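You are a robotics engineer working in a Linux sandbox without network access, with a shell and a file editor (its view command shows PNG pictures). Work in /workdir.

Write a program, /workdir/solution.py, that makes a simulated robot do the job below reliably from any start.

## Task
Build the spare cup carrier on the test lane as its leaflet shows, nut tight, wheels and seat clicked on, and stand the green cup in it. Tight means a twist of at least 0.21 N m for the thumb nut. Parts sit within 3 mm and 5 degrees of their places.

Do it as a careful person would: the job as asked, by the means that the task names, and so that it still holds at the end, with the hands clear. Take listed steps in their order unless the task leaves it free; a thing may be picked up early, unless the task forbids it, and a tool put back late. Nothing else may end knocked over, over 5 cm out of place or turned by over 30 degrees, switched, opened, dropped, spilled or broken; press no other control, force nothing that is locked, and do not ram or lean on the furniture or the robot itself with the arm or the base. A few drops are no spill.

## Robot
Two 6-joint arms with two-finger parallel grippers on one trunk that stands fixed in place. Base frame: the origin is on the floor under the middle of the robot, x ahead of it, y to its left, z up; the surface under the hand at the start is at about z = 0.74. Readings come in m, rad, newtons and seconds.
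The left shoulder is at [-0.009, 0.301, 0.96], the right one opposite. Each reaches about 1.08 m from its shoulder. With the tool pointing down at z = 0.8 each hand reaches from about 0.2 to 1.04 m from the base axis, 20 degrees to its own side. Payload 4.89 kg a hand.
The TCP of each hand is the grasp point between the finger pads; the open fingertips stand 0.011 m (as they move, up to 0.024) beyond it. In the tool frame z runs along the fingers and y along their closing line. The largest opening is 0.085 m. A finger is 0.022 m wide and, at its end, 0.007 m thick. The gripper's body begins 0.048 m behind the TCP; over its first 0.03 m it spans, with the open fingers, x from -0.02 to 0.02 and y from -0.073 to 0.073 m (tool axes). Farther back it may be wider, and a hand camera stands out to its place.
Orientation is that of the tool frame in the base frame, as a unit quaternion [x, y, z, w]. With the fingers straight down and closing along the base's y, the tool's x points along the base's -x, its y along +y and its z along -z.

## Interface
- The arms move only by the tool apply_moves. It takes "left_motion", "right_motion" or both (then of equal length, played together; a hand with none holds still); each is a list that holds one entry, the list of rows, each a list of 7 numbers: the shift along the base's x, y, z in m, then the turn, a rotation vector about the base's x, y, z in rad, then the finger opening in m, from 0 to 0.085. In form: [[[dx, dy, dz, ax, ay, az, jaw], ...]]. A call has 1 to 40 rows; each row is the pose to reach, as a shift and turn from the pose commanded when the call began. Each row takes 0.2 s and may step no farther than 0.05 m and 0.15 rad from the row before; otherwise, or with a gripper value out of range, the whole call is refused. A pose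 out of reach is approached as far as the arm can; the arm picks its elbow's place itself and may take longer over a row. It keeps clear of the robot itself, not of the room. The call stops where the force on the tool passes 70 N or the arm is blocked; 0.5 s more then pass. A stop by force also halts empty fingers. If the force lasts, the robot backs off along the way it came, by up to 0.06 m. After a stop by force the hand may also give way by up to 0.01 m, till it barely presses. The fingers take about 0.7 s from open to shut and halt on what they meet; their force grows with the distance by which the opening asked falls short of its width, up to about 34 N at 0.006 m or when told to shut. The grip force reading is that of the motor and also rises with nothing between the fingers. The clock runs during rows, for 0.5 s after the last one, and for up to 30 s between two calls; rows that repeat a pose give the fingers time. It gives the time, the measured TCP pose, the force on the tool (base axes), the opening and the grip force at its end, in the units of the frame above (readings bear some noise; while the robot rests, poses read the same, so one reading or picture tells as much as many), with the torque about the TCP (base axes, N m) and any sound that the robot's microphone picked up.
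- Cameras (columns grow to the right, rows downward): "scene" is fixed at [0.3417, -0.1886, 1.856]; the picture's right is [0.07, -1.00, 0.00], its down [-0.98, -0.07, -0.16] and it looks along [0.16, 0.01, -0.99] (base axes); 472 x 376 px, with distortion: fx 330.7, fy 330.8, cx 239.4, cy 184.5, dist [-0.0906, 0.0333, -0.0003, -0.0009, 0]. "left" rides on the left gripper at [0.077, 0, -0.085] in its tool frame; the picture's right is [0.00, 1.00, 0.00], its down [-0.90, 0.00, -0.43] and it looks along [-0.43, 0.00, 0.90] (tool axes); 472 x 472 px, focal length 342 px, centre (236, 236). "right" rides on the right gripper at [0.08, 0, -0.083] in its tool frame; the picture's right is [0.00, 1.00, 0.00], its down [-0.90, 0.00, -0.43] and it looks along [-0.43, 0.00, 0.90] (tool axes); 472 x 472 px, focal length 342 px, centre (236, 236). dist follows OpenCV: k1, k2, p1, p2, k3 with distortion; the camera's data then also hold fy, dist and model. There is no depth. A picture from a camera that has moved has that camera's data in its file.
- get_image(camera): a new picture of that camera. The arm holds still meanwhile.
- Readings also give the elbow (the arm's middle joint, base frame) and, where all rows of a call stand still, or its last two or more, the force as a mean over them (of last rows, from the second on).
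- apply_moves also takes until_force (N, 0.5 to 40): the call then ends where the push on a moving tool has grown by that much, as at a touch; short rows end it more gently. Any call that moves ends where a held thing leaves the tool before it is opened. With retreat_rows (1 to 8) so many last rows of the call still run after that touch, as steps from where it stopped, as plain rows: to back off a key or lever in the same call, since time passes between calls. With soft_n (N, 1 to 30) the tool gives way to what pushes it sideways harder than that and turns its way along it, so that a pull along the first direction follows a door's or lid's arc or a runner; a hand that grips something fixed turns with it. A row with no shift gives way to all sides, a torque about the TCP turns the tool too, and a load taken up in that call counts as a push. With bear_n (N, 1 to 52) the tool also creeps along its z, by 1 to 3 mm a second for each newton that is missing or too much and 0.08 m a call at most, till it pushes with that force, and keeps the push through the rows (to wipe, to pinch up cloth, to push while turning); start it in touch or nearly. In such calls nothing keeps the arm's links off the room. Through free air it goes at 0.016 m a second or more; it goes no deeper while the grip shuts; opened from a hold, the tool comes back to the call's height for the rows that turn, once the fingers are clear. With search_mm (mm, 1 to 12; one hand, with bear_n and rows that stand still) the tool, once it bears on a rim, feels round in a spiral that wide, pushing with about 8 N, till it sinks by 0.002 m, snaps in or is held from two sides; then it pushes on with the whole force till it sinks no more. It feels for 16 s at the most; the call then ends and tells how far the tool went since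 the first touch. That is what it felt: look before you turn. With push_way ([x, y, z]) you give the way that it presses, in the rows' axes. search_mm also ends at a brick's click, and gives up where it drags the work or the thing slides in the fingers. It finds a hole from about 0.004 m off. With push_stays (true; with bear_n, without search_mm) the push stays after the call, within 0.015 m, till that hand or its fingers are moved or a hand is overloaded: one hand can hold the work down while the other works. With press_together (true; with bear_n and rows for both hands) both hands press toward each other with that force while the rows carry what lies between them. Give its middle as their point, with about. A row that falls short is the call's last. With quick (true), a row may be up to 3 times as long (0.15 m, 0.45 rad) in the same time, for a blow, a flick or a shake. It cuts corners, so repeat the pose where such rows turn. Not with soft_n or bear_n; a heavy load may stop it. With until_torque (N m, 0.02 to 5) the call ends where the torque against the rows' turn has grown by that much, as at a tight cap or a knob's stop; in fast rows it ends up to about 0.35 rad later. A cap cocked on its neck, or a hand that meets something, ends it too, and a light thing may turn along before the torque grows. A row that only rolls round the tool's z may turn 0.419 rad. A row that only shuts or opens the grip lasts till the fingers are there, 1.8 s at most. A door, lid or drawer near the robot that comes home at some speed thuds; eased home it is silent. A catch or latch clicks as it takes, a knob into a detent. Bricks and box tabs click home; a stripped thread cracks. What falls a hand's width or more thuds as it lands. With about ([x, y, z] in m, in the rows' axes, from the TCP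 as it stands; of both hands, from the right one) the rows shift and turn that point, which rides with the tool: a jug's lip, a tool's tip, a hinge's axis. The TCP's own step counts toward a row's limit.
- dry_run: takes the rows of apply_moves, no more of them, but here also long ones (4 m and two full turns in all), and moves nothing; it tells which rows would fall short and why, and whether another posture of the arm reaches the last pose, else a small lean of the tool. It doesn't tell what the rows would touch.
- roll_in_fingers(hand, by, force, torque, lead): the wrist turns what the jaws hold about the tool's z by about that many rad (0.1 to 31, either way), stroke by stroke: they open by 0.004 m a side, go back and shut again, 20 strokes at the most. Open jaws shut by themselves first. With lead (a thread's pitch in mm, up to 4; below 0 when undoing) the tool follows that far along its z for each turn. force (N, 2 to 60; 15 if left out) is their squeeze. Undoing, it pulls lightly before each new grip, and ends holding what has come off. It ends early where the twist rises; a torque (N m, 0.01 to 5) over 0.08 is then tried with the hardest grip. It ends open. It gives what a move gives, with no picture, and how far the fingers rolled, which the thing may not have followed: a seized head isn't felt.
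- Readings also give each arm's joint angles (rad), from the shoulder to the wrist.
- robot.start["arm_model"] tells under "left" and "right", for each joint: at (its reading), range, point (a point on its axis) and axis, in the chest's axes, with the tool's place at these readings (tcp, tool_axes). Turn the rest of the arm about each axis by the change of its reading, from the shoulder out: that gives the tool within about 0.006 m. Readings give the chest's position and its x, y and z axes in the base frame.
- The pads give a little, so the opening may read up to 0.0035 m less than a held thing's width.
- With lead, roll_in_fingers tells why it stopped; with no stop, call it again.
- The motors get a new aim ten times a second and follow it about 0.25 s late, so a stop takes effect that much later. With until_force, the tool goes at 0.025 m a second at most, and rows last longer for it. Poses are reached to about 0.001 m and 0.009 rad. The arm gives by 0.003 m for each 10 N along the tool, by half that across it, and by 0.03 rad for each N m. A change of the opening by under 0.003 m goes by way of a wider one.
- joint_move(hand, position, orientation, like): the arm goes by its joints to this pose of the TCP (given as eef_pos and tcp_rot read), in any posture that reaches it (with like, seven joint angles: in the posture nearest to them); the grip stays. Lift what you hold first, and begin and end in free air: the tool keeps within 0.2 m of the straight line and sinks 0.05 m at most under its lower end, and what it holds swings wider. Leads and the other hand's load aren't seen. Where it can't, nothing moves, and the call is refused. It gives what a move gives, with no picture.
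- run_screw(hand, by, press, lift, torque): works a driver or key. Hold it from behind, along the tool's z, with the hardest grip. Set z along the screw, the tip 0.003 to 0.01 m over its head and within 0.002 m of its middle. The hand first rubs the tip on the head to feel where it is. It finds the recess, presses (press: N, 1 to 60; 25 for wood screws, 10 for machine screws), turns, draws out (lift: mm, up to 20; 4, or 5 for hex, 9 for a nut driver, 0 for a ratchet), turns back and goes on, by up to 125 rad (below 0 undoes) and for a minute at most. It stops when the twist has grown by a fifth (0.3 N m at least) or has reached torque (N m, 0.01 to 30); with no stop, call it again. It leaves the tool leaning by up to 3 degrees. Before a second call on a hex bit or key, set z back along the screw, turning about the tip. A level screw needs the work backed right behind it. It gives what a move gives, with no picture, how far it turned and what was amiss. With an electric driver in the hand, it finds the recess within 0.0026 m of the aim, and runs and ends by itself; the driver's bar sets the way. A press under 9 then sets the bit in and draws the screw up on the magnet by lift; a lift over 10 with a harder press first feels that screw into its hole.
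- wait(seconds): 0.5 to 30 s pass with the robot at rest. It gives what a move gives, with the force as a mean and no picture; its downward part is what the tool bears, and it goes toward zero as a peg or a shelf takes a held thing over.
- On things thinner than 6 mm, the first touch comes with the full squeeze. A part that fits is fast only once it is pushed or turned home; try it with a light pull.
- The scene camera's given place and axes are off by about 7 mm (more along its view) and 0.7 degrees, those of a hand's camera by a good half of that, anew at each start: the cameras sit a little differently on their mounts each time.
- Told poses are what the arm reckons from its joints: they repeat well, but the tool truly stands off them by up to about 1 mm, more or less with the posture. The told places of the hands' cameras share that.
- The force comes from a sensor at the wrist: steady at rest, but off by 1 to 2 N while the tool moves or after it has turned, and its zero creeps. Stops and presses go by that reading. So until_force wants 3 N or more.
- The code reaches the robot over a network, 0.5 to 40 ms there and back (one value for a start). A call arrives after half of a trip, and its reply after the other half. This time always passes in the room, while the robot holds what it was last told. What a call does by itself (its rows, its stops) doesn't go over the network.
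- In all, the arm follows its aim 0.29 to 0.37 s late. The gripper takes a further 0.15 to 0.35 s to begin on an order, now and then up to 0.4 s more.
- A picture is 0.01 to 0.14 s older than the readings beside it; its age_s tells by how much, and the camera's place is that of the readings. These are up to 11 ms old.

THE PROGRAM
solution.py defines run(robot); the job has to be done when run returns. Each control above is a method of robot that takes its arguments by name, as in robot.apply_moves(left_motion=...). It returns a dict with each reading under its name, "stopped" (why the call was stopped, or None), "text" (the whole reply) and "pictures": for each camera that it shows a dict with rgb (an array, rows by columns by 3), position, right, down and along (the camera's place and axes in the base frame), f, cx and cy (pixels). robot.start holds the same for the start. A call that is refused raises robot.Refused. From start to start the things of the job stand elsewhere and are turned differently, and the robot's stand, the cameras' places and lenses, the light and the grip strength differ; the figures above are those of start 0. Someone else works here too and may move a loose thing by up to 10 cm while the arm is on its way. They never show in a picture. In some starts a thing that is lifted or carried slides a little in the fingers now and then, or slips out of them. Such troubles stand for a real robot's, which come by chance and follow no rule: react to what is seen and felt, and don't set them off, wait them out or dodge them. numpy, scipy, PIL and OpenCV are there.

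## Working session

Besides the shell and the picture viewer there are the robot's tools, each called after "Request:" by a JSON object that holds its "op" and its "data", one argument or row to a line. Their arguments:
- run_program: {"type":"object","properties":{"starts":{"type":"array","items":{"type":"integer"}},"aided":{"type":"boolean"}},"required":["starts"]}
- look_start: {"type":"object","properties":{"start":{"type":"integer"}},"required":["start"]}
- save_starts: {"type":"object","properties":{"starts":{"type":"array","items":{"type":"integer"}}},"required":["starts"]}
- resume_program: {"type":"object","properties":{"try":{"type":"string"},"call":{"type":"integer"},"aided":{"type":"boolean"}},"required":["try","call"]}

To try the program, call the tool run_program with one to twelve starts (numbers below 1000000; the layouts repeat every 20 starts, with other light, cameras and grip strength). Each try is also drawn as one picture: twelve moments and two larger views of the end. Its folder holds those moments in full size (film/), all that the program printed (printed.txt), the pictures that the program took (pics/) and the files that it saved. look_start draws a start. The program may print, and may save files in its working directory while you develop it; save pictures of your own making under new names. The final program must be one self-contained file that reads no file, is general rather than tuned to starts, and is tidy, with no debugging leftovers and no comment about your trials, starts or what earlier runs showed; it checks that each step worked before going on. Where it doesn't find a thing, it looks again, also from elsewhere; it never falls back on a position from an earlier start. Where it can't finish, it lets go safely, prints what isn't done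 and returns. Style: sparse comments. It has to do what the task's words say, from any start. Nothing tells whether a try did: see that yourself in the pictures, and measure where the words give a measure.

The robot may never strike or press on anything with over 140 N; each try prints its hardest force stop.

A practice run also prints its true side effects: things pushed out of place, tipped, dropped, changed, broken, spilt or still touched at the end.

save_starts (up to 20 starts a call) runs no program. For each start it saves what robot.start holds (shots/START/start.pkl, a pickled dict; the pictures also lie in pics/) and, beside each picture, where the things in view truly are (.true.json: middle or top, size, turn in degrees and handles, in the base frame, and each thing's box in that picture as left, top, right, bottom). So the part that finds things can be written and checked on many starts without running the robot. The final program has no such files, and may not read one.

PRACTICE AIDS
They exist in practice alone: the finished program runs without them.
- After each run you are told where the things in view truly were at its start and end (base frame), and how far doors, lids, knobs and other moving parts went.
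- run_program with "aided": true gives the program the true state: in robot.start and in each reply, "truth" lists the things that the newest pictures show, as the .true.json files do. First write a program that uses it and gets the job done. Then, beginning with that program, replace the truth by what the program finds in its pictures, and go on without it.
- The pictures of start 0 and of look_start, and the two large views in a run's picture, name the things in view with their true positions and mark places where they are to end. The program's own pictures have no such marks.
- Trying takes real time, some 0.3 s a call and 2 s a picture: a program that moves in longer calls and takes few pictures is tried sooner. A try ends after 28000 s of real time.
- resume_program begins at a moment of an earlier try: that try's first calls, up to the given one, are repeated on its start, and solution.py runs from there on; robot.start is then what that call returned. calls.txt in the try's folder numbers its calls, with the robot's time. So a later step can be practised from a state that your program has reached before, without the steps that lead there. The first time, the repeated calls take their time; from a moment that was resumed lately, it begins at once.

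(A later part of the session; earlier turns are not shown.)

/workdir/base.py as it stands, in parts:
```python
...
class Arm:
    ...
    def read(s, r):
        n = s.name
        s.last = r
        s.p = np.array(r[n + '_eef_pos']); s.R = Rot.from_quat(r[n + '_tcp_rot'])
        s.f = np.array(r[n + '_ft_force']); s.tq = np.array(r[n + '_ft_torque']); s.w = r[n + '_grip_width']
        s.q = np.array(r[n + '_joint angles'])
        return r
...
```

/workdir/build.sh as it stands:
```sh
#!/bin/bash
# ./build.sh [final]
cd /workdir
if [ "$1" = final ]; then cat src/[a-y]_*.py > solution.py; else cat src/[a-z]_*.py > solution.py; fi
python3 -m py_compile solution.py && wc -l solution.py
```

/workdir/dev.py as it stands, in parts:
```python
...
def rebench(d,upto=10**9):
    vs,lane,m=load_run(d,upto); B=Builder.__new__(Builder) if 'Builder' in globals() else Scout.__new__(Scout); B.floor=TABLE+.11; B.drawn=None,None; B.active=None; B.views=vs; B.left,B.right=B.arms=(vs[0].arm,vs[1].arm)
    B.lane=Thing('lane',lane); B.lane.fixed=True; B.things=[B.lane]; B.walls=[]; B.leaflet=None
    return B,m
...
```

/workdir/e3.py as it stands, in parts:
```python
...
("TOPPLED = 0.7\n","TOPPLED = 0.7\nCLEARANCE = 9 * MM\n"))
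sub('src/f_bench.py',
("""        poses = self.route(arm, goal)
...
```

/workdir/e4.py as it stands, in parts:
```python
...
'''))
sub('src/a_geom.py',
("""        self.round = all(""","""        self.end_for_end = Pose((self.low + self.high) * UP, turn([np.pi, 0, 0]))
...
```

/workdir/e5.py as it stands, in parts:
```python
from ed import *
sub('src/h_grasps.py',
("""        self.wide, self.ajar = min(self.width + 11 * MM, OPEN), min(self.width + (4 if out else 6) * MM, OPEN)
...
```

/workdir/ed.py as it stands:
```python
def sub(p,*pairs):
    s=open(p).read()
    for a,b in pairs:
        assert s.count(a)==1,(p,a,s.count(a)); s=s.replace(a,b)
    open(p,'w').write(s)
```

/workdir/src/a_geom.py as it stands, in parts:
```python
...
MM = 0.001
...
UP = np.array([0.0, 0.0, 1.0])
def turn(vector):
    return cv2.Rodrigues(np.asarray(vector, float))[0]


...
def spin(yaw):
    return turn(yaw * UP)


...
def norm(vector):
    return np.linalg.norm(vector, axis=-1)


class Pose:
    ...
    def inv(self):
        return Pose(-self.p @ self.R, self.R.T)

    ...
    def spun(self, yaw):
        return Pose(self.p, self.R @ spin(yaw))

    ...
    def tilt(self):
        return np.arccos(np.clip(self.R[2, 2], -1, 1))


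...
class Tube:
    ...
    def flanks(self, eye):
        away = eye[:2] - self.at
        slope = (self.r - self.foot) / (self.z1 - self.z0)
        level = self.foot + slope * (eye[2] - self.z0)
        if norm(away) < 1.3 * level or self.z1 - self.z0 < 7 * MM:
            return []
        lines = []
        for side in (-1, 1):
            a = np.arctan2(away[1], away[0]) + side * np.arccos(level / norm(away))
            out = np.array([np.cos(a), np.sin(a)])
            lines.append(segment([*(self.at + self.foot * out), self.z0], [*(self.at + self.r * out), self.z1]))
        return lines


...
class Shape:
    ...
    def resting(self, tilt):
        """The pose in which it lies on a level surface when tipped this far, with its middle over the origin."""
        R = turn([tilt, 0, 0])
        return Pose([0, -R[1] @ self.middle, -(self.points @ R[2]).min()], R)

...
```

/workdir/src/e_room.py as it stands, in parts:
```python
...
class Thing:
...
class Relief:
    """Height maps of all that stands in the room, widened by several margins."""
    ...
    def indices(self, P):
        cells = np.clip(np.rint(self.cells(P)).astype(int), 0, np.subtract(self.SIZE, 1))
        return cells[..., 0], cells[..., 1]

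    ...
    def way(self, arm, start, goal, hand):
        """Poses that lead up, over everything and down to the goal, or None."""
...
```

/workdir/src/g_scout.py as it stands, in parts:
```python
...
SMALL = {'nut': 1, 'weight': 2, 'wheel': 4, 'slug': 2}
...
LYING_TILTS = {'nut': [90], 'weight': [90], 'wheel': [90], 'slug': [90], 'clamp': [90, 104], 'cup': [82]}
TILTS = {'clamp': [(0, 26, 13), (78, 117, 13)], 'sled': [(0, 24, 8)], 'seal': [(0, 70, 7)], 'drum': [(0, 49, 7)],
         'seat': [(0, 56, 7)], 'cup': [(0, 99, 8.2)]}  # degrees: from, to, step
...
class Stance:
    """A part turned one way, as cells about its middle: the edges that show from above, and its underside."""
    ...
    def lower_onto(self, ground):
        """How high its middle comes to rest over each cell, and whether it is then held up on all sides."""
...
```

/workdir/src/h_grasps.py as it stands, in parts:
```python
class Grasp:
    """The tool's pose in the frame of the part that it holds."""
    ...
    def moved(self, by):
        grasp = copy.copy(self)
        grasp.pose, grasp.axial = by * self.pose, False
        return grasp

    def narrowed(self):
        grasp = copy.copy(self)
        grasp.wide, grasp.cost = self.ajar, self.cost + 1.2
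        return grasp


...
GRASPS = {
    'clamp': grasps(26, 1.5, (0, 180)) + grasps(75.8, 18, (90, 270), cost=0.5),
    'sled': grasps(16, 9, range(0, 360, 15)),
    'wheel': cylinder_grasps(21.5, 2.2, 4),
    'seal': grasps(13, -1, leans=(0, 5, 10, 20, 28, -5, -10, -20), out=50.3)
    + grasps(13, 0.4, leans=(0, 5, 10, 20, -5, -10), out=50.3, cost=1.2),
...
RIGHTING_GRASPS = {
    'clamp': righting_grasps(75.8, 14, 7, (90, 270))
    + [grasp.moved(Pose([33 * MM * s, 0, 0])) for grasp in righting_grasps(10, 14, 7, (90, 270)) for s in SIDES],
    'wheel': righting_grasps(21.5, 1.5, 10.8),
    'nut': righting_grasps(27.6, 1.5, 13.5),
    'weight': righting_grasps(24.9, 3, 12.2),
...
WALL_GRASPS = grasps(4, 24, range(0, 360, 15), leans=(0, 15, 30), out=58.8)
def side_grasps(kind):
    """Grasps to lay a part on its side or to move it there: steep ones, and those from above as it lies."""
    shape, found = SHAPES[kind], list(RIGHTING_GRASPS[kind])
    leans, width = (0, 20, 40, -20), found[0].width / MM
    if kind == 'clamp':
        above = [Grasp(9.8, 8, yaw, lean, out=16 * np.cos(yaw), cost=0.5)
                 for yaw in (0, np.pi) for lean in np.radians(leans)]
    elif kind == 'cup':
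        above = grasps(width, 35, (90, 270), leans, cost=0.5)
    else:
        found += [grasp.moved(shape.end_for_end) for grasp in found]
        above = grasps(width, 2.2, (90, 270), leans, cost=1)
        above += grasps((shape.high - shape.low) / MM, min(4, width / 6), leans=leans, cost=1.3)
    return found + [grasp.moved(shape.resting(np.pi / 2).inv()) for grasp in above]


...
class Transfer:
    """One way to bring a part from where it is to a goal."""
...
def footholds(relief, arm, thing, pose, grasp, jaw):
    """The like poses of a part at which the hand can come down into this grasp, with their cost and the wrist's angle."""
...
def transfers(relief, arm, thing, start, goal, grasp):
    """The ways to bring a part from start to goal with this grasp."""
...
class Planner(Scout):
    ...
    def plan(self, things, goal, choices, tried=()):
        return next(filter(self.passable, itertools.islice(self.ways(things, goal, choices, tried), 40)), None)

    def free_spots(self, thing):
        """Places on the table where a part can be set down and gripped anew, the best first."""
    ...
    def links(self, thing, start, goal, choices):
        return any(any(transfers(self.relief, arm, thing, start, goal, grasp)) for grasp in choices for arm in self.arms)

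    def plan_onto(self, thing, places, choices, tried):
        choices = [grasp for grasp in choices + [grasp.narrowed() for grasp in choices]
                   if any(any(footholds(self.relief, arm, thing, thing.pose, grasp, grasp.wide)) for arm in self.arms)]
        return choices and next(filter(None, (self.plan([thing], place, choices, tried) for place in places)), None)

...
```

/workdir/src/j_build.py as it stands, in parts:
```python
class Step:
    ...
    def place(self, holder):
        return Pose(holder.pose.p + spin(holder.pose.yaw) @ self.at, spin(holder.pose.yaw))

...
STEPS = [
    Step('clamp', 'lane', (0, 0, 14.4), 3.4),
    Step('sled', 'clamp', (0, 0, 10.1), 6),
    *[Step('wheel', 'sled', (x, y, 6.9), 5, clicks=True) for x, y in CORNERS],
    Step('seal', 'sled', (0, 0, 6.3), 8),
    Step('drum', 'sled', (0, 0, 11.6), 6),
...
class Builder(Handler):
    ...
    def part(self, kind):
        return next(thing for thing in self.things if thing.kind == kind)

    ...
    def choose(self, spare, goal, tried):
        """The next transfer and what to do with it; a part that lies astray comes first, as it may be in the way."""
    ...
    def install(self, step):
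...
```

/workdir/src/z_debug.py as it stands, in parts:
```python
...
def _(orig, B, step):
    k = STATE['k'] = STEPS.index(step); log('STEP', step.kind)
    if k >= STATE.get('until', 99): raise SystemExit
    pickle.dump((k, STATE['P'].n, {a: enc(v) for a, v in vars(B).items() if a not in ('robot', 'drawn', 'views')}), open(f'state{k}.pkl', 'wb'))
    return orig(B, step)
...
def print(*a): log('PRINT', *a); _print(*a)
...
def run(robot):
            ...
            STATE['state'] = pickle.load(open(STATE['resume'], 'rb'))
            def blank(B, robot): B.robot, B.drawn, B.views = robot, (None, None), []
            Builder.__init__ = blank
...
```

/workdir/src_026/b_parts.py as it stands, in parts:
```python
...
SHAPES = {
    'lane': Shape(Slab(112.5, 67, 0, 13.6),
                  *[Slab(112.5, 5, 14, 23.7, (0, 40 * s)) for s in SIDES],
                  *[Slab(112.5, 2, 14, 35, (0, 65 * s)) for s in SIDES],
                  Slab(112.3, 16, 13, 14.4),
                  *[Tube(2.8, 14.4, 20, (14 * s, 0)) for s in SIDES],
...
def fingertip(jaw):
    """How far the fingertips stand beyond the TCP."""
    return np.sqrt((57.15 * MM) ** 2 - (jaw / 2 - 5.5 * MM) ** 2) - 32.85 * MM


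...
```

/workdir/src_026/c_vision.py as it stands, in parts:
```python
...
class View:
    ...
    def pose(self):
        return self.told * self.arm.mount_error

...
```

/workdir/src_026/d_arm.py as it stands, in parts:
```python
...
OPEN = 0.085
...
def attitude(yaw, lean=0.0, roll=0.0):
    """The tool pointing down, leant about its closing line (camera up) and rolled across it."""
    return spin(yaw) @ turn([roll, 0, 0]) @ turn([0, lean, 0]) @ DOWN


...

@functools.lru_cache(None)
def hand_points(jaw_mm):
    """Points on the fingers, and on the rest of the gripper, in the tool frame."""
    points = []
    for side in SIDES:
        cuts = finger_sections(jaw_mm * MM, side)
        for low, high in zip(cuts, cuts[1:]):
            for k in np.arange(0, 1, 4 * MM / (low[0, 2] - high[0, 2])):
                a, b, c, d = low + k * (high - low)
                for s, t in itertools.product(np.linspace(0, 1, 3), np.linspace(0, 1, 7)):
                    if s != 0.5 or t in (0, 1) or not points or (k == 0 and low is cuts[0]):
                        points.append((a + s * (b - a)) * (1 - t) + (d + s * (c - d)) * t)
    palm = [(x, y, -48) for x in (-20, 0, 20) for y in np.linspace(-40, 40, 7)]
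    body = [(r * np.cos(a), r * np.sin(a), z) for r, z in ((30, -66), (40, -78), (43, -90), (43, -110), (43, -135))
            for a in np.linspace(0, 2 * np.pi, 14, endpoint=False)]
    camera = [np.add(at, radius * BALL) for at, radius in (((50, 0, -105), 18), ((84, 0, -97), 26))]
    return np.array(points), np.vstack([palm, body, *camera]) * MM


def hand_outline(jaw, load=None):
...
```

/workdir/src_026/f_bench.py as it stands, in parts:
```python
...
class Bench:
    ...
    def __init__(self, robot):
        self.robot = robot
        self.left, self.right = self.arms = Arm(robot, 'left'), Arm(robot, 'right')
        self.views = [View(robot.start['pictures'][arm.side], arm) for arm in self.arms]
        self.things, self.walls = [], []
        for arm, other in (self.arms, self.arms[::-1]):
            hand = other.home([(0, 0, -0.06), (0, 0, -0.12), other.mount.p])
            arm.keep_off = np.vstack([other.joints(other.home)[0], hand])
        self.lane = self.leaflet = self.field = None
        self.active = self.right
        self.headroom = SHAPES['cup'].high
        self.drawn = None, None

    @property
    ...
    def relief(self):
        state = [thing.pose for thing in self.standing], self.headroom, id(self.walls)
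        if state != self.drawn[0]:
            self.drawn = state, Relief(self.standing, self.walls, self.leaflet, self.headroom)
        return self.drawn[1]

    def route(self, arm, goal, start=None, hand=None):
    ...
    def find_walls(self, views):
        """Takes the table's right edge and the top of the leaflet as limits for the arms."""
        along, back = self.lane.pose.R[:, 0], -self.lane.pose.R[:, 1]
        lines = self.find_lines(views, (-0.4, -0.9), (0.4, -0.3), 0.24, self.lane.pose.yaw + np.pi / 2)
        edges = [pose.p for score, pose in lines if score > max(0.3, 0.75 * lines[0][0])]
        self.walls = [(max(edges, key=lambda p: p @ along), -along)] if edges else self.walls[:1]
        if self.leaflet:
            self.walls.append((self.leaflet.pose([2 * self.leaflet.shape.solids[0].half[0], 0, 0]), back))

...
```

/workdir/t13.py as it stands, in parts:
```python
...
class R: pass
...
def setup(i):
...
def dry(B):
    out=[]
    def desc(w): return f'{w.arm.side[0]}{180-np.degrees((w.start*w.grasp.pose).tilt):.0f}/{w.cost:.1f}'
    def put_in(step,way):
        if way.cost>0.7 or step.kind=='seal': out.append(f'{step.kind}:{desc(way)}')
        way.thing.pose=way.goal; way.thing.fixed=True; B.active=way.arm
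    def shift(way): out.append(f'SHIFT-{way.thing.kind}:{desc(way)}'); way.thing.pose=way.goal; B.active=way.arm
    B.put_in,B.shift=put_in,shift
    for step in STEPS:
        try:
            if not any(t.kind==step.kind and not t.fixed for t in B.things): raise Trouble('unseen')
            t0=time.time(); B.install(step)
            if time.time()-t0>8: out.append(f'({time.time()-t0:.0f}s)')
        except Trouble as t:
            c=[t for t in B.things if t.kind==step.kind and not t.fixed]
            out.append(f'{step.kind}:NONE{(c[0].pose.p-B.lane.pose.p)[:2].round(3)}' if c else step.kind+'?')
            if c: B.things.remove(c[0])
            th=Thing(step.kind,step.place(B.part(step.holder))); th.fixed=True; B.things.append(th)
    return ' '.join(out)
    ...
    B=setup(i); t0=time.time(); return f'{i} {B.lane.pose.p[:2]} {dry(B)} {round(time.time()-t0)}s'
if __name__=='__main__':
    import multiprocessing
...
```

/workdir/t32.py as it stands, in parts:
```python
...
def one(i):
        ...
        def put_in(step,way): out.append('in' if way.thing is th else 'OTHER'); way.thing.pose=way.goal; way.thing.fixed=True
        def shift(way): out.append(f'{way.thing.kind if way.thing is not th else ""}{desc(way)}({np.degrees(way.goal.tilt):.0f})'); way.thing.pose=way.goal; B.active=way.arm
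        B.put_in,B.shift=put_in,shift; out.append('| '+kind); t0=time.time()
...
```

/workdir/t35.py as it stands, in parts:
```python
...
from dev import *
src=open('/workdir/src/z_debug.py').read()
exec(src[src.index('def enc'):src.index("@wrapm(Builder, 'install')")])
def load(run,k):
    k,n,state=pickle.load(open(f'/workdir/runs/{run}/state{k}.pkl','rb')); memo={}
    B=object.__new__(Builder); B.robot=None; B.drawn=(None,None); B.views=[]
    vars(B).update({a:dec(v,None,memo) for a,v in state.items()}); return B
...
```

```bash
cd /workdir && python3 - <<'E'
from ed import *
sub('src/h_grasps.py',
("""    return found + [grasp.moved(shape.resting(np.pi / 2).inv()) for grasp in above]
""","""    lying = shape.resting(np.pi / 2).spun(np.pi / 2 * shape.round)
    return found + [grasp.moved(lying.inv()) for grasp in above]
"""))
E
./build.sh; cat > t36.py <<'E'
# dry recovery planning from random resting places: t36.py kinds n0 n1
from t13 import *
def one(job):
    kind,i=job; rng=np.random.default_rng(i*100+len(kind)); out=[]
    B=setup(i%20); step=[s for s in STEPS if s.kind==kind][-1]
    for s in STEPS[:STEPS.index(step)]:
        c=[t for t in B.things if t.kind==s.kind and not t.fixed]
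        th=c[0] if c else Thing(s.kind,None)
        if not c: B.things.append(th)
        th.pose=s.place(B.part(s.holder)); th.fixed=True
    B.things=[t for t in B.things if t.kind!=kind or t.fixed]
    sh=SHAPES[kind]; cell=1.25*MM if kind in SMALL else 2.2*MM
    g=B.lane.pose.p[:2]-0.2+cell*np.stack(np.indices((int(0.4/cell),)*2),-1); rel=B.relief; ground=rel.bare[rel.indices(g)]
    goal=step.place(B.part(step.holder)); spread=0.05+sh.size*0.6
    for _ in range(3000):
        if kind in LYING_TILTS and rng.random()<0.8: R=spin(rng.uniform(0,7))@turn([np.radians(LYING_TILTS[kind][-1]),0,0]); slack=0.3
        else: R=spin(rng.uniform(0,7))@turn([rng.uniform(0,1)**2*np.radians(TILTS.get(kind,[(0,60)])[0][1]*0.6),0,0])@spin(rng.uniform(0,7)); slack=0.3
        st=Stance(sh,R,cell); st.slack=slack*MM+0.02*sh.size; h,held=st.lower_onto(ground)
        c=np.clip(np.rint((goal.p[:2]+rng.normal(0,spread,2)-g[0,0])/cell).astype(int),0,len(g)-1)
        if held[tuple(c)] and h[tuple(c)]<0.9: break
    th=Thing(kind,Pose([*g[tuple(c)],h[tuple(c)]],R)*Pose(-sh.middle),askew=True,has_fallen=True); B.things.append(th)
    head=f'{kind} {i} at {((th.middle-B.lane.pose.p)*1000).round()} tilt {np.degrees(th.pose.tilt):.0f} axis {np.degrees(np.arctan2(R[1,2],R[0,2])):.0f}: '
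    def desc(w): return f'{w.arm.side[0]}{180-np.degrees((w.start*w.grasp.pose).tilt):.0f}>{180-np.degrees((w.goal*w.grasp.pose).tilt):.0f}/{w.cost:.1f}'
    def put_in(step,way): out.append('in:'+desc(way)); way.thing.pose=way.goal; way.thing.fixed=True
    def shift(way): out.append(f'{way.thing.kind if way.thing is not th else ""}{desc(way)}({np.degrees(way.goal.tilt):.0f})'); way.thing.pose=way.goal; B.active=way.arm
    def fa(t): raise Failure
    B.put_in,B.shift,B.find_again=put_in,shift,fa; t0=time.time()
    try: B.install(step)
    except Failure as f: out.append('FAIL')
    return head+' '.join(out)+f' {time.time()-t0:.0f}s'
if __name__=='__main__':
    import multiprocessing
    cv2.setNumThreads(1)
    with multiprocessing.Pool(2) as p:
        for l in p.imap(one,[(k,i) for k in sys.argv[1].split(',') for i in range(int(sys.argv[2]),int(sys.argv[3]))]): print(l,flush=True)
E
OMP_NUM_THREADS=1 timeout 570 python3 t36.py clamp,sled,wheel,seal,drum,nut,weight,slug,seat,cup 0 6
```

```text
2053 solution.py
clamp 0 at [88.  9. 36.] tilt 4 axis -126: in:r9>10/1.4 0smultiprocessing.pool.RemoteTraceback: 
"""
Traceback (most recent call last):
  File "/workdir/t36.py", line 28, in one
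    try: B.install(step)
         ~~~~~~~~~^^^^^^
  File "/workdir/src/j_build.py", line 189, in install
    way, to_goal = self.choose(spare, goal, tried)
                   ~~~~~~~~~~~^^^^^^^^^^^^^^^^^^^^
  File "/workdir/src/j_build.py", line 176, in choose
    if way := self.plan_detour(thing, goal, choices, tried):
              ~~~~~~~~~~~~~~~~^^^^^^^^^^^^^^^^^^^^^^^^^^^^^
  File "/workdir/src/h_grasps.py", line 198, in plan_detour
    way = self.plan_shift(thing, serves, tried)
  File "/workdir/src/h_grasps.py", line 182, in plan_shift
    choices = GRASPS[thing.kind] + WALL_GRASPS * (thing.kind == 'drum') + righting * (thing.pose.tilt > 0.1)
                                                                          ~~~~~~~~~^~~~~~~~~~~~~~~~~~~~~~~~~
TypeError: can't multiply sequence by non-int of type 'numpy.bool'
"""

The above exception was the direct cause of the following exception:

Traceback (most recent call last):
  File "/workdir/t36.py", line 35, in <module>
    for l in p.imap(one,[(k,i) for k in sys.argv[1].split(',') for i in range(int(sys.argv[2]),int(sys.argv[3]))]): print(l,flush=True)
             ~~~~~~^^^^^^^^^^^^^^^^^^^^^^^^^^^^^^^^^^^^^^^^^^^^^^^^^^^^^^^^^^^^^^^^^^^^^^^^^^^^^^^^^^^^^^^^^^^^^^^
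TypeError: can't multiply sequence by non-int of type 'numpy.bool'
```

```bash
cd /workdir && python3 - <<'E'
from ed import *
sub('src/a_geom.py',("return np.arccos(np.clip(self.R[2, 2], -1, 1))","return float(np.arccos(np.clip(self.R[2, 2], -1, 1)))"))
E
./build.sh; OMP_NUM_THREADS=1 timeout 575 python3 t36.py clamp,sled,wheel,seal,drum,nut,weight,slug,seat,cup 0 6 2>&1 | tail -70
```

```text
2053 solution.py
sled 5 at [-101. -200.   25.] tilt 10 axis -82: in:r10>0/0.1 0s
wheel 0 at [14. 66. 39.] tilt 10 axis -126: in:r5>10/0.5 1s
wheel 1 at [62. 57. 56.] tilt 90 axis -52: r38>52/1.5(0) in:r0>0/0.3 1s
wheel 2 at [-26.  56.  41.] tilt 24 axis 1: in:r5>20/1.0 1s
wheel 3 at [ 9. 68. 42.] tilt 90 axis -173: r38>52/3.3(0) in:r0>0/0.3 1s
wheel 4 at [-141.  -14.   10.] tilt 17 axis -8: in:r8>10/0.4 0s
wheel 5 at [-64.  49.  42.] tilt 0 axis -168: in:r0>0/0.3 0s
seal 0 at [-143. -160.    3.] tilt 0 axis -167: in:r10>10/1.5 4s
seal 1 at [ 62. -61.  38.] tilt 1 axis -58: in:r10>10/0.3 2s
seal 2 at [-163.    9.    2.] tilt 0 axis -9: in:r10>10/1.5 5s
seal 3 at [-200.  -50.    4.] tilt 2 axis 68: in:r12>10/0.3 2s
seal 4 at [-123.  139.    2.] tilt 0 axis 62: in:r10>10/1.5 5s
seal 5 at [-180. -130.    4.] tilt 2 axis -51: in:r10>10/0.3 3s
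drum 0 at [-145. -165.   33.] tilt 0 axis -167: in:r0>0/0.1 0s
drum 1 at [-59. -22.  75.] tilt 12 axis -132: FAIL 3s
drum 2 at [-167.    9.   19.] tilt 0 axis -9: in:r0>0/0.1 0s
drum 3 at [-200.  -53.   20.] tilt 2 axis 68: in:r2>0/0.1 0s
drum 4 at [-127.  143.   19.] tilt 0 axis 62: in:r0>0/0.1 0s
drum 5 at [ -31. -154.   38.] tilt 18 axis -68: in:r18>0/0.1 0s
nut 0 at [ 24. -33.  54.] tilt 90 axis 5: FAIL 0s
nut 1 at [-123.   50.    8.] tilt 3 axis -48: in:r3>0/0.0 0s
nut 2 at [ 82. -34.  13.] tilt 90 axis -79: FAIL 0s
nut 3 at [-46.  44.  87.] tilt 90 axis -5: r38>52/2.0(0) in:r0>0/0.0 1s
nut 4 at [-21.  16.  54.] tilt 90 axis -74: FAIL 0s
nut 5 at [-129.   -1.   13.] tilt 90 axis 131: r30>60/2.3(0) in:r0>0/0.0 1s
weight 0 at [-146.   25.   12.] tilt 90 axis 48: l23>67/1.9(0) in:l0>0/0.0 1s
weight 1 at [29. 24. 51.] tilt 1 axis -74: FAIL 372s
weight 2 at [-11.   7.  84.] tilt 36 axis 66: r54>0/1.0(90) r23>67/2.9(0) in:r0>0/0.1 113s
weight 3 at [-16. -94.  27.] tilt 90 axis 31: FAIL 0s
weight 4 at [-39. -50.  86.] tilt 90 axis -59: r38>52/1.5(0) in:r0>0/0.1 1s
weight 5 at [37. -3. 58.] tilt 90 axis 65: FAIL 0s
slug 0 at [-132.   -0.   14.] tilt 34 axis 115: in:r34>0/0.7 1s
/workdir/src/a_geom.py:118: RuntimeWarning: invalid value encountered in arccos
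  a = np.arctan2(away[1], away[0]) + side * np.arccos(level / norm(away))
slug 1 at [-37.   4.  59.] tilt 2 axis -172: FAIL 263s
slug 2 at [91. 62.  7.] tilt 90 axis -124: FAIL 0s
slug 3 at [-42.   1.  53.] tilt 90 axis -89: FAIL 0s
slug 4 at [-16.  21.  53.] tilt 0 axis 142: FAIL 2s
slug 5 at [ 52. -61.  52.] tilt 90 axis -80: r38>52/2.1(0) in:r0>0/0.6 1s
multiprocessing.pool.RemoteTraceback: 
"""
Traceback (most recent call last):
  File "/workdir/t36.py", line 18, in one
    st=Stance(sh,R,cell); st.slack=slack*MM+0.02*sh.size; h,held=st.lower_onto(ground)
  File "/workdir/src/g_scout.py", line 44, in __init__
    P, along = shape.edges(eye)
               ~~~~~~~~~~~^^^^^
  File "/workdir/src/a_geom.py", line 203, in edges
    lines = self.rims + [line for s in self.solids for line in s.flanks(eye)]
                                                               ~~~~~~~~^^^^^
  File "/workdir/src/a_geom.py", line 120, in flanks
    lines.append(segment([*(self.at + self.foot * out), self.z0], [*(self.at + self.r * out), self.z1]))
                 ~~~~~~~^^^^^^^^^^^^^^^^^^^^^^^^^^^^^^^^^^^^^^^^^^^^^^^^^^^^^^^^^^^^^^^^^^^^^^^^^^^^^^^
  File "/workdir/src/a_geom.py", line 80, in segment
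    count = int(np.clip(norm(b - a) / MM * 0.37, 2, 45))
ValueError: cannot convert float NaN to integer
"""

The above exception was the direct cause of the following exception:

Traceback (most recent call last):
  File "/workdir/t36.py", line 35, in <module>
    for l in p.imap(one,[(k,i) for k in sys.argv[1].split(',') for i in range(int(sys.argv[2]),int(sys.argv[3]))]): print(l,flush=True)
             ~~~~~~^^^^^^^^^^^^^^^^^^^^^^^^^^^^^^^^^^^^^^^^^^^^^^^^^^^^^^^^^^^^^^^^^^^^^^^^^^^^^^^^^^^^^^^^^^^^^^^
ValueError: cannot convert float NaN to integer
```

```bash
cd /workdir && python3 - <<'E'
from ed import *
sub('src/a_geom.py',("if norm(away) < 1.3 * level or","if norm(away) <= 1.3 * abs(level) or"))
s=open('t36.py').read()
s=s.replace("def one(job):","def make(job):").replace("    head=f'","    return B,th,step,goal,R\ndef one(job):\n    kind,i=job; out=[]; B,th,step,goal,R=make(job)\n    head=f'")
open('t36.py','w').write(s)
E
cat > t37.py <<'E'
from t36 import *
import cProfile,pstats
B,th,step,goal,R=make(('weight',1))
print(B.lane.pose.p)
ch=GRASPS['weight']+[g.narrowed() for g in GRASPS['weight']]
for g in ch:
    for a in B.arms:
        f=list(footholds(B.relief,a,th,th.pose,g,g.wide))
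        if f: print(a.side,g.cost,len(f))
for o in B.things:
    if norm(o.pose.p-th.pose.p)<0.2: print(o.kind,o.fixed)
import signal
def h(*a): raise KeyboardInterrupt
signal.signal(signal.SIGALRM,h); signal.alarm(40)
pr=cProfile.Profile(); pr.enable()
try: print(B.choose([th],goal,[]))
except KeyboardInterrupt: pass
pr.disable(); pstats.Stats(pr).sort_stats('cumtime').print_stats(16)
E
OMP_NUM_THREADS=1 python3 t37.py 2>&1 | cut -c1-140
```

```text
[ 0.682 -0.14   0.74 ]
left 1.6462634015954638 1
right 1.6462634015954638 1
left 2.846263401595464 1
right 2.846263401595464 1
left 2.568879020478639 2
right 2.568879020478639 2
left 2.318879020478639 2
right 2.318879020478639 1
lane True
clamp True
sled True
seal True
drum True
weight True
wheel True
wheel True
wheel True
wheel True
nut True
seat False
rest False
weight False
         32391866 function calls (32391236 primitive calls) in 40.000 seconds

   Ordered by: cumulative time
   List reduced from 118 to 16 due to restriction <16>

   ncalls  tottime  percall  cumtime  percall filename:lineno(function)
        1    0.000    0.000   40.000   40.000 /workdir/src/j_build.py:167(choose)
    21580    0.280    0.000   39.924    0.002 /workdir/src/h_grasps.py:107(footholds)
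        1    0.000    0.000   38.572   38.572 /workdir/src/h_grasps.py:193(plan_detour)
        1    0.000    0.000   38.572   38.572 /workdir/src/h_grasps.py:179(plan_shift)
        1    0.000    0.000   38.550   38.550 /workdir/src/h_grasps.py:174(plan_onto)
   690/60    0.008    0.000   38.550    0.642 {built-in method builtins.any}
        2    0.000    0.000   37.296   18.648 {built-in method builtins.next}
      586    0.012    0.000   37.266    0.064 /workdir/src/h_grasps.py:116(transfers)
        1    0.000    0.000   35.868   35.868 /workdir/src/h_grasps.py:177(<genexpr>)
       12    0.000    0.000   35.868    2.989 /workdir/src/h_grasps.py:195(serves)
       12    0.000    0.000   35.868    2.989 /workdir/src/h_grasps.py:171(links)
      549    0.002    0.000   35.868    0.065 /workdir/src/h_grasps.py:172(<genexpr>)
   119517    7.612    0.000   26.497    0.000 /workdir/src/d_arm.py:191(joints)
    57771    0.665    0.000   20.644    0.000 /workdir/src/e_room.py:101(admits)
    20739    0.526    0.000   12.085    0.001 /workdir/src/e_room.py:112(lets_pass)
```

```bash
cd /workdir && ./build.sh && sed -n 1,215p src/h_grasps.py
```

```text
2053 solution.py


class Grasp:
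    """The tool's pose in the frame of the part that it holds."""

    def __init__(self, width, tip, yaw, lean, out=0, aside=0, roll=0, cost=0):
        self.width, self.axial = width * MM, lean == out == aside == 0
        self.fall = max(2.2 - tip, 1) * MM  # fingers that reach below the part let it go this high
        self.cost = cost + 1.6 * abs(lean) + 0.25 * (lean < 0)
        R = attitude(yaw, lean, -np.sign(out) * np.radians(roll))
        low_corner = -np.sign(lean) * R[:, 0]
        shift = min(11 * abs(np.sin(lean)), 8)
        touch = spin(yaw) @ [aside, out, tip + (11 - shift) * abs(np.sin(lean))]
        self.pose = Pose((touch - shift * low_corner) * MM - fingertip(self.width) * R[:, 2], R)
        self.wide, self.ajar = min(self.width + 11 * MM, OPEN), min(self.width + (4 if out else 6) * MM, OPEN)

    def moved(self, by):
        grasp = copy.copy(self)
        grasp.pose, grasp.axial = by * self.pose, False
        return grasp

    def narrowed(self):
        grasp = copy.copy(self)
        grasp.wide, grasp.cost = self.ajar, self.cost + 1.2
        return grasp


def grasps(width, tip, yaws=(0,), leans=(0, 10, 20, 30, 40, 50, -10, -20, -30), out=0, **options):
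    return [Grasp(width, tip, np.radians(yaw), np.radians(lean), side, **options)
            for yaw in yaws for lean in leans for side in {out, -out}]


def cylinder_grasps(width, deep, shallow):
    found = grasps(width, deep) + grasps(width, shallow, cost=0.25)
    for side in SIDES:
        found += grasps(width, shallow, leans=(0, 15, -15), aside=5 * side, cost=0.7)
    return found


def righting_grasps(width, tip, radius, yaws=(0,)):
    """Steep grasps, which suit a part both lying on its side and upright."""
    found = []
    for lean in (52, 60, 67, -28, -36):
        overhang = (11 + min(11 * abs(np.sin(np.radians(lean))), 8)) * np.cos(np.radians(lean)) - radius + 1.8
        found += grasps(width, tip, yaws, [lean], aside=np.sign(lean) * max(overhang, 0), cost=0.7 * (lean < 0))
    return found


GRASPS = {
    'clamp': grasps(26, 1.5, (0, 180)) + grasps(75.8, 18, (90, 270), cost=0.5),
    'sled': grasps(16, 9, range(0, 360, 15)),
    'wheel': cylinder_grasps(21.5, 2.2, 4),
    'seal': grasps(13, -1, leans=(0, 5, 10, 20, 28, -5, -10, -20), out=50.3)
    + grasps(13, 0.4, leans=(0, 5, 10, 20, -5, -10), out=50.3, cost=1.2),
    'drum': grasps(25.4, 6.5, range(0, 360, 15), leans=(0, 10, 20, 30, -10, -20)),
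    'nut': cylinder_grasps(27.6, 2.2, 3.5),
    'weight': cylinder_grasps(24.9, 3, 8),
    'slug': cylinder_grasps(14, 8, 12),
    'seat': grasps(15.4, 14, out=39.3),
    'cup': grasps(5, 86, out=39.6, roll=7),
}
RIGHTING_GRASPS = {
    'clamp': righting_grasps(75.8, 14, 7, (90, 270))
    + [grasp.moved(Pose([33 * MM * s, 0, 0])) for grasp in righting_grasps(10, 14, 7, (90, 270)) for s in SIDES],
    'wheel': righting_grasps(21.5, 1.5, 10.8),
    'nut': righting_grasps(27.6, 1.5, 13.5),
    'weight': righting_grasps(24.9, 3, 12.2),
    'slug': righting_grasps(14, 3, 6.9),
    'cup': righting_grasps(71, 35, 35) + grasps(5, 86, leans=(35, 50, 60), out=39.6, roll=7, cost=0.3),
}
WALL_GRASPS = grasps(4, 24, range(0, 360, 15), leans=(0, 15, 30), out=58.8)


def side_grasps(kind):
    """Grasps to lay a part on its side or to move it there: steep ones, and those from above as it lies."""
    shape, found = SHAPES[kind], list(RIGHTING_GRASPS[kind])
    leans, width = (0, 20, 40, -20), found[0].width / MM
    if kind == 'clamp':
        above = [Grasp(9.8, 8, yaw, lean, out=16 * np.cos(yaw), cost=0.5)
                 for yaw in (0, np.pi) for lean in np.radians(leans)]
    elif kind == 'cup':
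        above = grasps(width, 35, (90, 270), leans, cost=0.5)
    else:
        found += [grasp.moved(shape.end_for_end) for grasp in found]
        above = grasps(width, 2.2, (90, 270), leans, cost=1)
        above += grasps((shape.high - shape.low) / MM, min(4, width / 6), leans=leans, cost=1.3)
    lying = shape.resting(np.pi / 2).spun(np.pi / 2 * shape.round)
    return found + [grasp.moved(lying.inv()) for grasp in above]


def same_poses(thing, pose):
    """The poses in which a part looks and serves just as in this one."""
    if thing.shape.round and min(pose.tilt, np.pi - pose.tilt) <= TOPPLED:
        return [pose.spun(yaw - pose.yaw) for yaw in np.radians(np.arange(0, 360, 2 if thing.kind == 'seal' else 7.5))]
    if thing.shape.round:
        pose = pose.spun(np.arctan2(pose.R[2, 1], pose.R[2, 0]))
    return [pose, pose.spun(np.pi)]


class Transfer:
    """One way to bring a part from where it is to a goal."""

    def __init__(self, cost, arm, thing, grasp, start, goal):
        self.cost, self.arm, self.thing, self.grasp, self.start, self.goal = cost, arm, thing, grasp, start, goal


def footholds(relief, arm, thing, pose, grasp, jaw):
    """The like poses of a part at which the hand can come down into this grasp, with their cost and the wrist's angle."""
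    for same in same_poses(thing, pose):
        tool = same * grasp.pose
        cost = relief.admits(arm, tool, jaw) if tool.tilt > 1.9 else None
        if cost is not None and relief.lets_pass(arm, [tool.moved(z * UP) for z in (0.04, 0.08)]):
            yield cost, arm.joints(tool)[1], same


def transfers(relief, arm, thing, start, goal, grasp):
    """The ways to bring a part from start to goal with this grasp."""
    starts = list(footholds(relief, arm, thing, start, grasp, grasp.wide))
    ends = starts and list(footholds(relief, arm, thing, goal.moved(grasp.fall * UP), grasp, grasp.ajar))
    for cost, twist, same in starts if ends else ():
        extra, place = min(((other + 0.05 * abs(twist - turned) + 0.04 * abs(turned), place)
                            for other, turned, place in ends), key=lambda entry: entry[0])
        yield Transfer(grasp.cost + cost + extra, arm, thing, grasp, same, place.moved(-grasp.fall * UP))


class Planner(Scout):
    """Chooses how to grip the parts."""

    def hover(self, pose, jaws, load=None, least=20 * MM):
        """The pose raised till the fingers and a load are clear of what is under them."""
        points = np.vstack([hand_points(round(jaw / MM))[0] for jaw in jaws] + ([] if load is None else [load]))
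        return pose.moved(np.clip(CLEARANCE - self.relief.above(self.relief.wide, pose(points)), least, 0.15) * UP)

    def ways(self, things, goal, choices, tried):
        """The ways to bring one of the things to the goal, the best first, unlike those tried before."""
        queue, order = [], itertools.count()
        for grasp in sorted(choices, key=lambda grasp: grasp.cost):
            while queue and queue[0][0] <= grasp.cost:
                yield heapq.heappop(queue)[-1]
            for thing, arm in itertools.product(things, self.arms):
                for way in transfers(self.relief, arm, thing, thing.pose, goal, grasp):
                    repeated = sum(max(1 - angle_between(way.start.R @ grasp.pose.R, R), 0) for R in tried)
                    heapq.heappush(queue, (way.cost + 0.15 * (arm is not self.active) + 0.7 * repeated, next(order), way))
        while queue:
            yield heapq.heappop(queue)[-1]

    def passable(self, way):
        arm, grasp = way.arm, way.grasp
        load = grasp.pose.inv()(way.thing.shape.points)
        fetch = self.hover(way.start * grasp.pose, [grasp.width])
        bring = self.hover(way.goal * grasp.pose, [grasp.width, OPEN], load)
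        return (self.route(arm, bring, fetch, hand_outline(grasp.wide, load))
                and self.route(arm, bring, arm.home, hand_outline(OPEN))
                and self.route(arm, fetch, bring, hand_outline(grasp.wide)))

    def plan(self, things, goal, choices, tried=()):
        return next(filter(self.passable, itertools.islice(self.ways(things, goal, choices, tried), 40)), None)

    def free_spots(self, thing):
        """Places on the table where a part can be set down and gripped anew, the best first."""
        reach, relief = thing.shape.reach, self.relief
        disc = np.vstack([circle((0, 0), r, 0)[0] for r in np.arange(4 * MM, reach + 0.032, 0.012)])
        spots = []
        for x, y in itertools.product(np.arange(-0.26, 0.2, 0.03), np.arange(-0.36, 0.36, 0.03)):
            spot = self.lane.pose.p + [x, y, 0]
            inside = cv2.pointPolygonTest(self.field, tuple(map(float, spot[:2] / MM)), True) * MM
            if inside > 0.5 * reach and relief.above(relief.wide, spot + disc) > -MM:
                spots.append(Pose(spot, spin(self.lane.pose.yaw)))
        return sorted(spots, key=lambda spot: norm(spot.p - thing.pose.p) + 0.8 * norm(spot.p - self.lane.pose.p))

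    def links(self, thing, start, goal, choices):
        return any(any(transfers(self.relief, arm, thing, start, goal, grasp)) for grasp in choices for arm in self.arms)

    def plan_onto(self, thing, places, choices, tried):
        choices = [grasp for grasp in choices + [grasp.narrowed() for grasp in choices]
                   if any(any(footholds(self.relief, arm, thing, thing.pose, grasp, grasp.wide)) for arm in self.arms)]
        return choices and next(filter(None, (self.plan([thing], place, choices, tried) for place in places)), None)

    def plan_shift(self, thing, suits, tried):
        """A way to set a part down upright on a free spot that suits or, where that takes two goes, on its side."""
        spots, righting = self.free_spots(thing), RIGHTING_GRASPS.get(thing.kind, [])
        choices = GRASPS[thing.kind] + WALL_GRASPS * (thing.kind == 'drum') + righting * (thing.pose.tilt > 0.1)
        if thing.toppled and righting:
            choices = righting + [grasp for grasp in GRASPS[thing.kind] if thing.pose.tilt < 1.2]
        way = self.plan_onto(thing, itertools.islice(filter(suits, spots), 25), choices, tried)
        if not way and thing.pose.tilt > 0.1 and righting:
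            lying = thing.shape.resting(np.radians(LYING_TILTS[thing.kind][-1]))
            places = (place for spot in spots[:36:3] for heading in np.radians(np.arange(0, 360, 45))
                      if self.links(thing, place := spot.spun(heading) * lying, spot, righting))
            way = self.plan_onto(thing, places, side_grasps(thing.kind), tried)
        return way or None

    def plan_detour(self, thing, goal, choices, tried):
        """For a part that cannot go straight to its goal: a way to regrip it, or to move a neighbour aside."""
        def serves(spot):
            return self.links(thing, spot, goal, choices)

        way = self.plan_shift(thing, serves, tried)
        neighbours = [other for other in self.things if other.kind in GRASPS and not other.fixed and other is not thing
                      and norm(other.pose.p - thing.pose.p) < 0.2]
        for other in sorted(neighbours, key=lambda other: other.gaps(thing).min()):
            if way is None:
                self.things.remove(other)
                in_the_way = self.plan_shift(thing, serves, tried)
                self.things.append(other)
                way = in_the_way and self.plan_shift(other, lambda spot: norm(spot.p - thing.pose.p) > 0.2, tried)
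        return way
```

```bash
cd /workdir && cat > e5.py <<'E'
from ed import *
sub('src/f_bench.py',
("""        self.drawn = None, None
""","""        self.reliefs = {}
"""),
("""        state = [thing.pose for thing in self.standing], self.headroom, id(self.walls)
        if state != self.drawn[0]:
            self.drawn = state, Relief(self.standing, self.walls, self.leaflet, self.headroom)
        return self.drawn[1]
""","""        return self.relief_of(self.standing)

    def relief_of(self, things):
        state = self.headroom, *(thing.pose for thing in things)
        relief = self.reliefs.pop(state, None) or Relief(things, self.walls, self.leaflet, self.headroom)
        self.reliefs = dict([*self.reliefs.items(), (state, relief)][-3:])
        return relief
"""),
("""        if self.leaflet:
            self.walls.append""","""        self.reliefs = {}
        if self.leaflet:
            self.walls.append"""))
s=open('src/h_grasps.py').read()
a=s.index('class Grasp:'); b=s.index('def cylinder_grasps')
s=s[:a]+'''class Grasp:
    """The tool's pose in the frame of the part that it holds; the fingers come and go wider by the two plays."""

    def __init__(self, width, pose, cost, plays=(11, 6), fall=1, axial=False):
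        self.width, self.pose, self.cost, self.fall, self.axial = width * MM, pose, cost, fall * MM, axial
        self.wide, self.ajar = (min(self.width + play * MM, OPEN) for play in plays)

    def moved(self, by):
        grasp = copy.copy(self)
        grasp.pose = by * self.pose
        return grasp

    def narrowed(self):
        grasp = copy.copy(self)
        grasp.wide, grasp.cost = self.ajar, self.cost + 1.2
        return grasp


def grasps(width, tip, yaws=(0,), leans=(0, 10, 20, 30, 40, 50, -10, -20, -30), out=0, aside=0, roll=0, cost=0):
    """Grasps from above with the fingertips at a height; out is along the closing line, aside across it (mm)."""
    found = []
    for yaw, lean, offset in itertools.product(np.radians(yaws), np.radians(leans), {out, -out}):
        R = attitude(yaw, lean, -np.sign(offset) * np.radians(roll))
        low_corner = -np.sign(lean) * R[:, 0]
        shift = min(11 * abs(np.sin(lean)), 8)
        touch = spin(yaw) @ [aside, offset, tip + (11 - shift) * abs(np.sin(lean))]
        pose = Pose((touch - shift * low_corner) * MM - fingertip(width * MM) * R[:, 2], R)
        found.append(Grasp(width, pose, cost + 1.6 * abs(lean) + 0.25 * (lean < 0), (11, 4 if out else 6),
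                           fall=max(2.2 - tip, 1), axial=lean == out == aside == 0))
    return found


def pinches(width, points, turns, cost):
    """Grasps for cramped places, with the middle or a corner of the fingertips just past a point of the part."""
    return [Grasp(width, Pose(np.multiply(point, MM) - R @ [aside * MM, 0, fingertip(width * MM) - 4 * MM], R),
                  cost + 0.1 * abs(aside) + 0.05 * norm(np.subtract(point, points[0])), (5, 5))
            for point in points for R in turns for aside in (0, -4, 4, -8, 8)]


'''+s[b:]
a=s.index('def side_grasps'); b=s.index('def same_poses')
s=s[:a]+'''@functools.lru_cache(None)
def side_grasps(kind):
    """Grasps to lay a part on its side or to move it there."""
    shape, found = SHAPES[kind], list(RIGHTING_GRASPS[kind])
    width, middle, length = found[0].width / MM, shape.middle[2] / MM, (shape.high - shape.low) / MM
    across = [attitude(0, lean) for lean in np.radians(np.arange(0, 360, 15))]
    endwise = [turn([0, np.pi / 2, 0]) @ attitude(yaw * np.pi / 2, lean)
               for yaw in SIDES for lean in np.radians(np.arange(-45, 46, 15))]
    if kind == 'clamp':
        return found + pinches(9.8, [(0, 0, 4.9)], [spin(np.pi / 2) @ R for R in endwise], 1)
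    if kind == 'cup':
        return found + pinches(width, [(0, 0, middle)], across, 1)
    rim = [(width / 2 - 4.5) * spin(angle)[0] + middle * UP for angle in np.radians([0, -50, 50, -90, 90])]
    return (found + [grasp.moved(shape.end_for_end) for grasp in found]
            + pinches(width, [(0, 0, middle + k * (length / 2 - 3.5)) for k in (0, -1, 1)], across, 2)
            + pinches(length, [(0, 0, middle), *rim], endwise, 2.3))


'''+s[b:]
a=s.index('def transfers'); b=s.index('class Planner')
s=s[:a]+s[b:]
s=s.replace('''    def ways(self, things''','''    def transfers(self, arm, thing, start, goal, grasp):
        """The ways to bring a part from start to goal with this grasp."""
        before, after = (self.relief if pose is thing.pose or norm(pose.p - thing.pose.p) > 0.12 else
                         self.relief_of([other for other in self.standing if other is not thing]) for pose in (start, goal))
        starts = list(footholds(before, arm, thing, start, grasp, grasp.wide))
        ends = starts and list(footholds(after, arm, thing, goal.moved(grasp.fall * UP), grasp, grasp.ajar))
        for cost, twist, same in starts if ends else ():
            extra, place = min(((other + 0.05 * abs(twist - turned) + 0.04 * abs(turned), place)
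                                for other, turned, place in ends), key=lambda entry: entry[0])
            yield Transfer(grasp.cost + cost + extra, arm, thing, grasp, same, place.moved(-grasp.fall * UP))

    def ways(self, things''').replace("transfers(self.relief, arm,","self.transfers(arm,")
a=s.index('    def plan_onto'); b=s.index('    def plan_detour')
s=s[:a]+'''    def plan_onto(self, thing, places, choices, tried):
        choices = sorted(choices + [grasp.narrowed() for grasp in choices if grasp.wide > grasp.ajar],
                         key=lambda grasp: grasp.cost)
        usable = (grasp for grasp in choices
                  if any(any(footholds(self.relief, arm, thing, thing.pose, grasp, grasp.wide)) for arm in self.arms))
        choices = list(itertools.islice(usable, 40))
        return next(filter(None, (self.plan([thing], place, choices, tried) for place in places if choices)), None)

    def plan_shift(self, thing, suits, tried):
        """A way to set a part down upright on a free spot that suits or, where that takes two goes, on its side."""
        spots, righting = self.free_spots(thing), RIGHTING_GRASPS.get(thing.kind, [])
        choices = GRASPS[thing.kind] + WALL_GRASPS * (thing.kind == 'drum') + righting * (thing.pose.tilt > 0.1)
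        if thing.toppled and righting:
            choices = righting + GRASPS[thing.kind] * (thing.pose.tilt < 1.2)
        suited = list(itertools.islice(filter(suits, spots[:80]), 8))
        way = self.plan_onto(thing, suited, choices, tried)
        if way is None and righting and (thing.toppled or thing.askew):
            lying = thing.shape.resting(np.radians(LYING_TILTS[thing.kind][-1]))
            places = (place for spot in spots[:36:3] for heading in np.radians(np.arange(0, 360, 45))
                      if self.links(thing, place := spot.spun(heading) * lying, spot, righting))
            places = itertools.chain(suited[:3] * (not thing.toppled), places)
            way = self.plan_onto(thing, places, side_grasps(thing.kind), tried)
        return way

'''+s[b:]
open('src/h_grasps.py','w').write(s)
sub('src/z_debug.py',("('robot', 'drawn', 'views')","('robot', 'reliefs', 'views')"),("B.robot, B.drawn, B.views = robot, (None, None), []","B.robot, B.reliefs, B.views = robot, {}, []"))
for f in ('st.py','t35.py','dev.py'):
    t=open(f).read().replace('B.drawn=(None,None)','B.reliefs={}').replace('B.drawn=None,None','B.reliefs={}'); open(f,'w').write(t)
E
python3 e5.py && ./build.sh && python3 - <<'E'
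from dev import *
for k in ('clamp','slug'):
    g=side_grasps(k); print(k,len(g)); print(g[-1].pose.p,g[-1].pose.R, g[-33].pose.R[:,2])
E
OMP_NUM_THREADS=1 timeout 560 python3 t36.py nut,weight,slug,seat,cup,clamp 0 6 2>&1 | tail -70
```

```text
2073 solution.py
clamp 100
[-0.02    0.0087  0.0049] [[ 0.7071 -0.      0.7071]
 [ 0.7071 -0.     -0.7071]
 [ 0.      1.     -0.    ]] [-0.7071 -0.7071 -0.    ]
slug 790
[0.0084 0.0172 0.0132] [[ 0.7071 -0.     -0.7071]
 [-0.7071  0.     -0.7071]
 [ 0.      1.     -0.    ]] [-0.7071  0.7071 -0.    ]
nut 0 at [ 24. -33.  54.] tilt 90 axis 5: r15>15/3.5(90) r38>52/1.5(0) in:r0>0/0.0 4s
nut 1 at [-123.   50.    8.] tilt 3 axis -48: in:r3>0/0.0 1s
nut 2 at [ 82. -34.  13.] tilt 90 axis -79: FAIL 11s
nut 3 at [-46.  44.  87.] tilt 90 axis -5: r38>52/2.0(0) in:r0>0/0.0 1s
nut 4 at [-21.  16.  54.] tilt 90 axis -74: l30>30/3.5(90) l38>52/1.5(0) in:l0>0/0.0 3s
nut 5 at [-129.   -1.   13.] tilt 90 axis 131: r30>60/2.3(0) in:r0>0/0.0 1s
weight 0 at [-146.   25.   12.] tilt 90 axis 48: l23>67/1.9(0) in:l0>0/0.0 1s
weight 1 at [29. 24. 51.] tilt 1 axis -74: in:r50>50/3.2 1s
weight 2 at [-11.   7.  84.] tilt 36 axis 66: in:r16>20/0.7 0s
weight 3 at [-16. -94.  27.] tilt 90 axis 31: r30>30/3.4(90) r38>52/1.6(0) in:r0>0/0.1 2s
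weight 4 at [-39. -50.  86.] tilt 90 axis -59: r38>52/1.5(0) in:r0>0/0.1 1s
weight 5 at [37. -3. 58.] tilt 90 axis 65: r0>0/3.4(90) l23>67/2.1(0) in:r0>0/0.1 2s
slug 0 at [-132.   -0.   14.] tilt 34 axis 115: in:r34>0/0.7 1s
slug 1 at [-37.   4.  59.] tilt 2 axis -172: in:r2>0/0.7 1s
slug 2 at [91. 62.  7.] tilt 90 axis -124: r15>15/4.1(90) l30>60/1.8(0) in:l10>10/1.2 3s
slug 3 at [-42.   1.  53.] tilt 90 axis -89: r15>15/3.6(90) r38>52/1.6(0) in:r0>0/0.6 4s
slug 4 at [-16.  21.  53.] tilt 0 axis 142: FAIL 9s
slug 5 at [ 52. -61.  52.] tilt 90 axis -80: r38>52/2.1(0) in:r0>0/0.6 3s
seat 0 at [-145. -165.   14.] tilt 0 axis -167: in:r0>0/0.0 1s
seat 1 at [148. -72.  15.] tilt 1 axis -83: in:r1>0/0.0 1s
seat 2 at [-167.    9.   14.] tilt 0 axis -9: in:r0>0/0.0 1s
seat 3 at [-200.  -53.   16.] tilt 2 axis 68: in:r2>0/0.0 0s
seat 4 at [-127.  143.   14.] tilt 0 axis 62: in:r0>0/0.0 1s
seat 5 at [154.  -4.  15.] tilt 1 axis 180: in:r1>0/0.0 1s
cup 0 at [ 33. -46. 134.] tilt 82 axis 5: r8>8/2.4(82) FAIL 6s
cup 1 at [-171.   71.   55.] tilt 5 axis -48: in:l8>12/0.4 1s
cup 2 at [117. -46.  37.] tilt 82 axis -79: FAIL 4s
cup 3 at [-108.   33.   58.] tilt 11 axis -47: in:r6>7/0.0 1s
cup 4 at [-28.  22. 134.] tilt 82 axis -74: FAIL 5s
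cup 5 at [-55. 101.  72.] tilt 82 axis 167: FAIL 6s
clamp 0 at [88.  9. 36.] tilt 4 axis -126: in:r9>10/1.4 0s
clamp 1 at [154.  -4.  25.] tilt 104 axis -52: r37>67/2.6(0) in:r0>0/0.1 0s
clamp 2 at [ 64. -13.  45.] tilt 104 axis 164: FAIL 2s
clamp 3 at [-4. 24. 34.] tilt 104 axis -141: r52>52/2.1(0) in:r0>0/0.1 1s
clamp 4 at [-125. -101.   23.] tilt 8 axis -8: in:r12>10/0.4 0s
clamp 5 at [ -59. -178.   10.] tilt 104 axis -49: nutr0>0/0.0(0) r44>60/2.5(0) in:r0>0/0.1 2s
```

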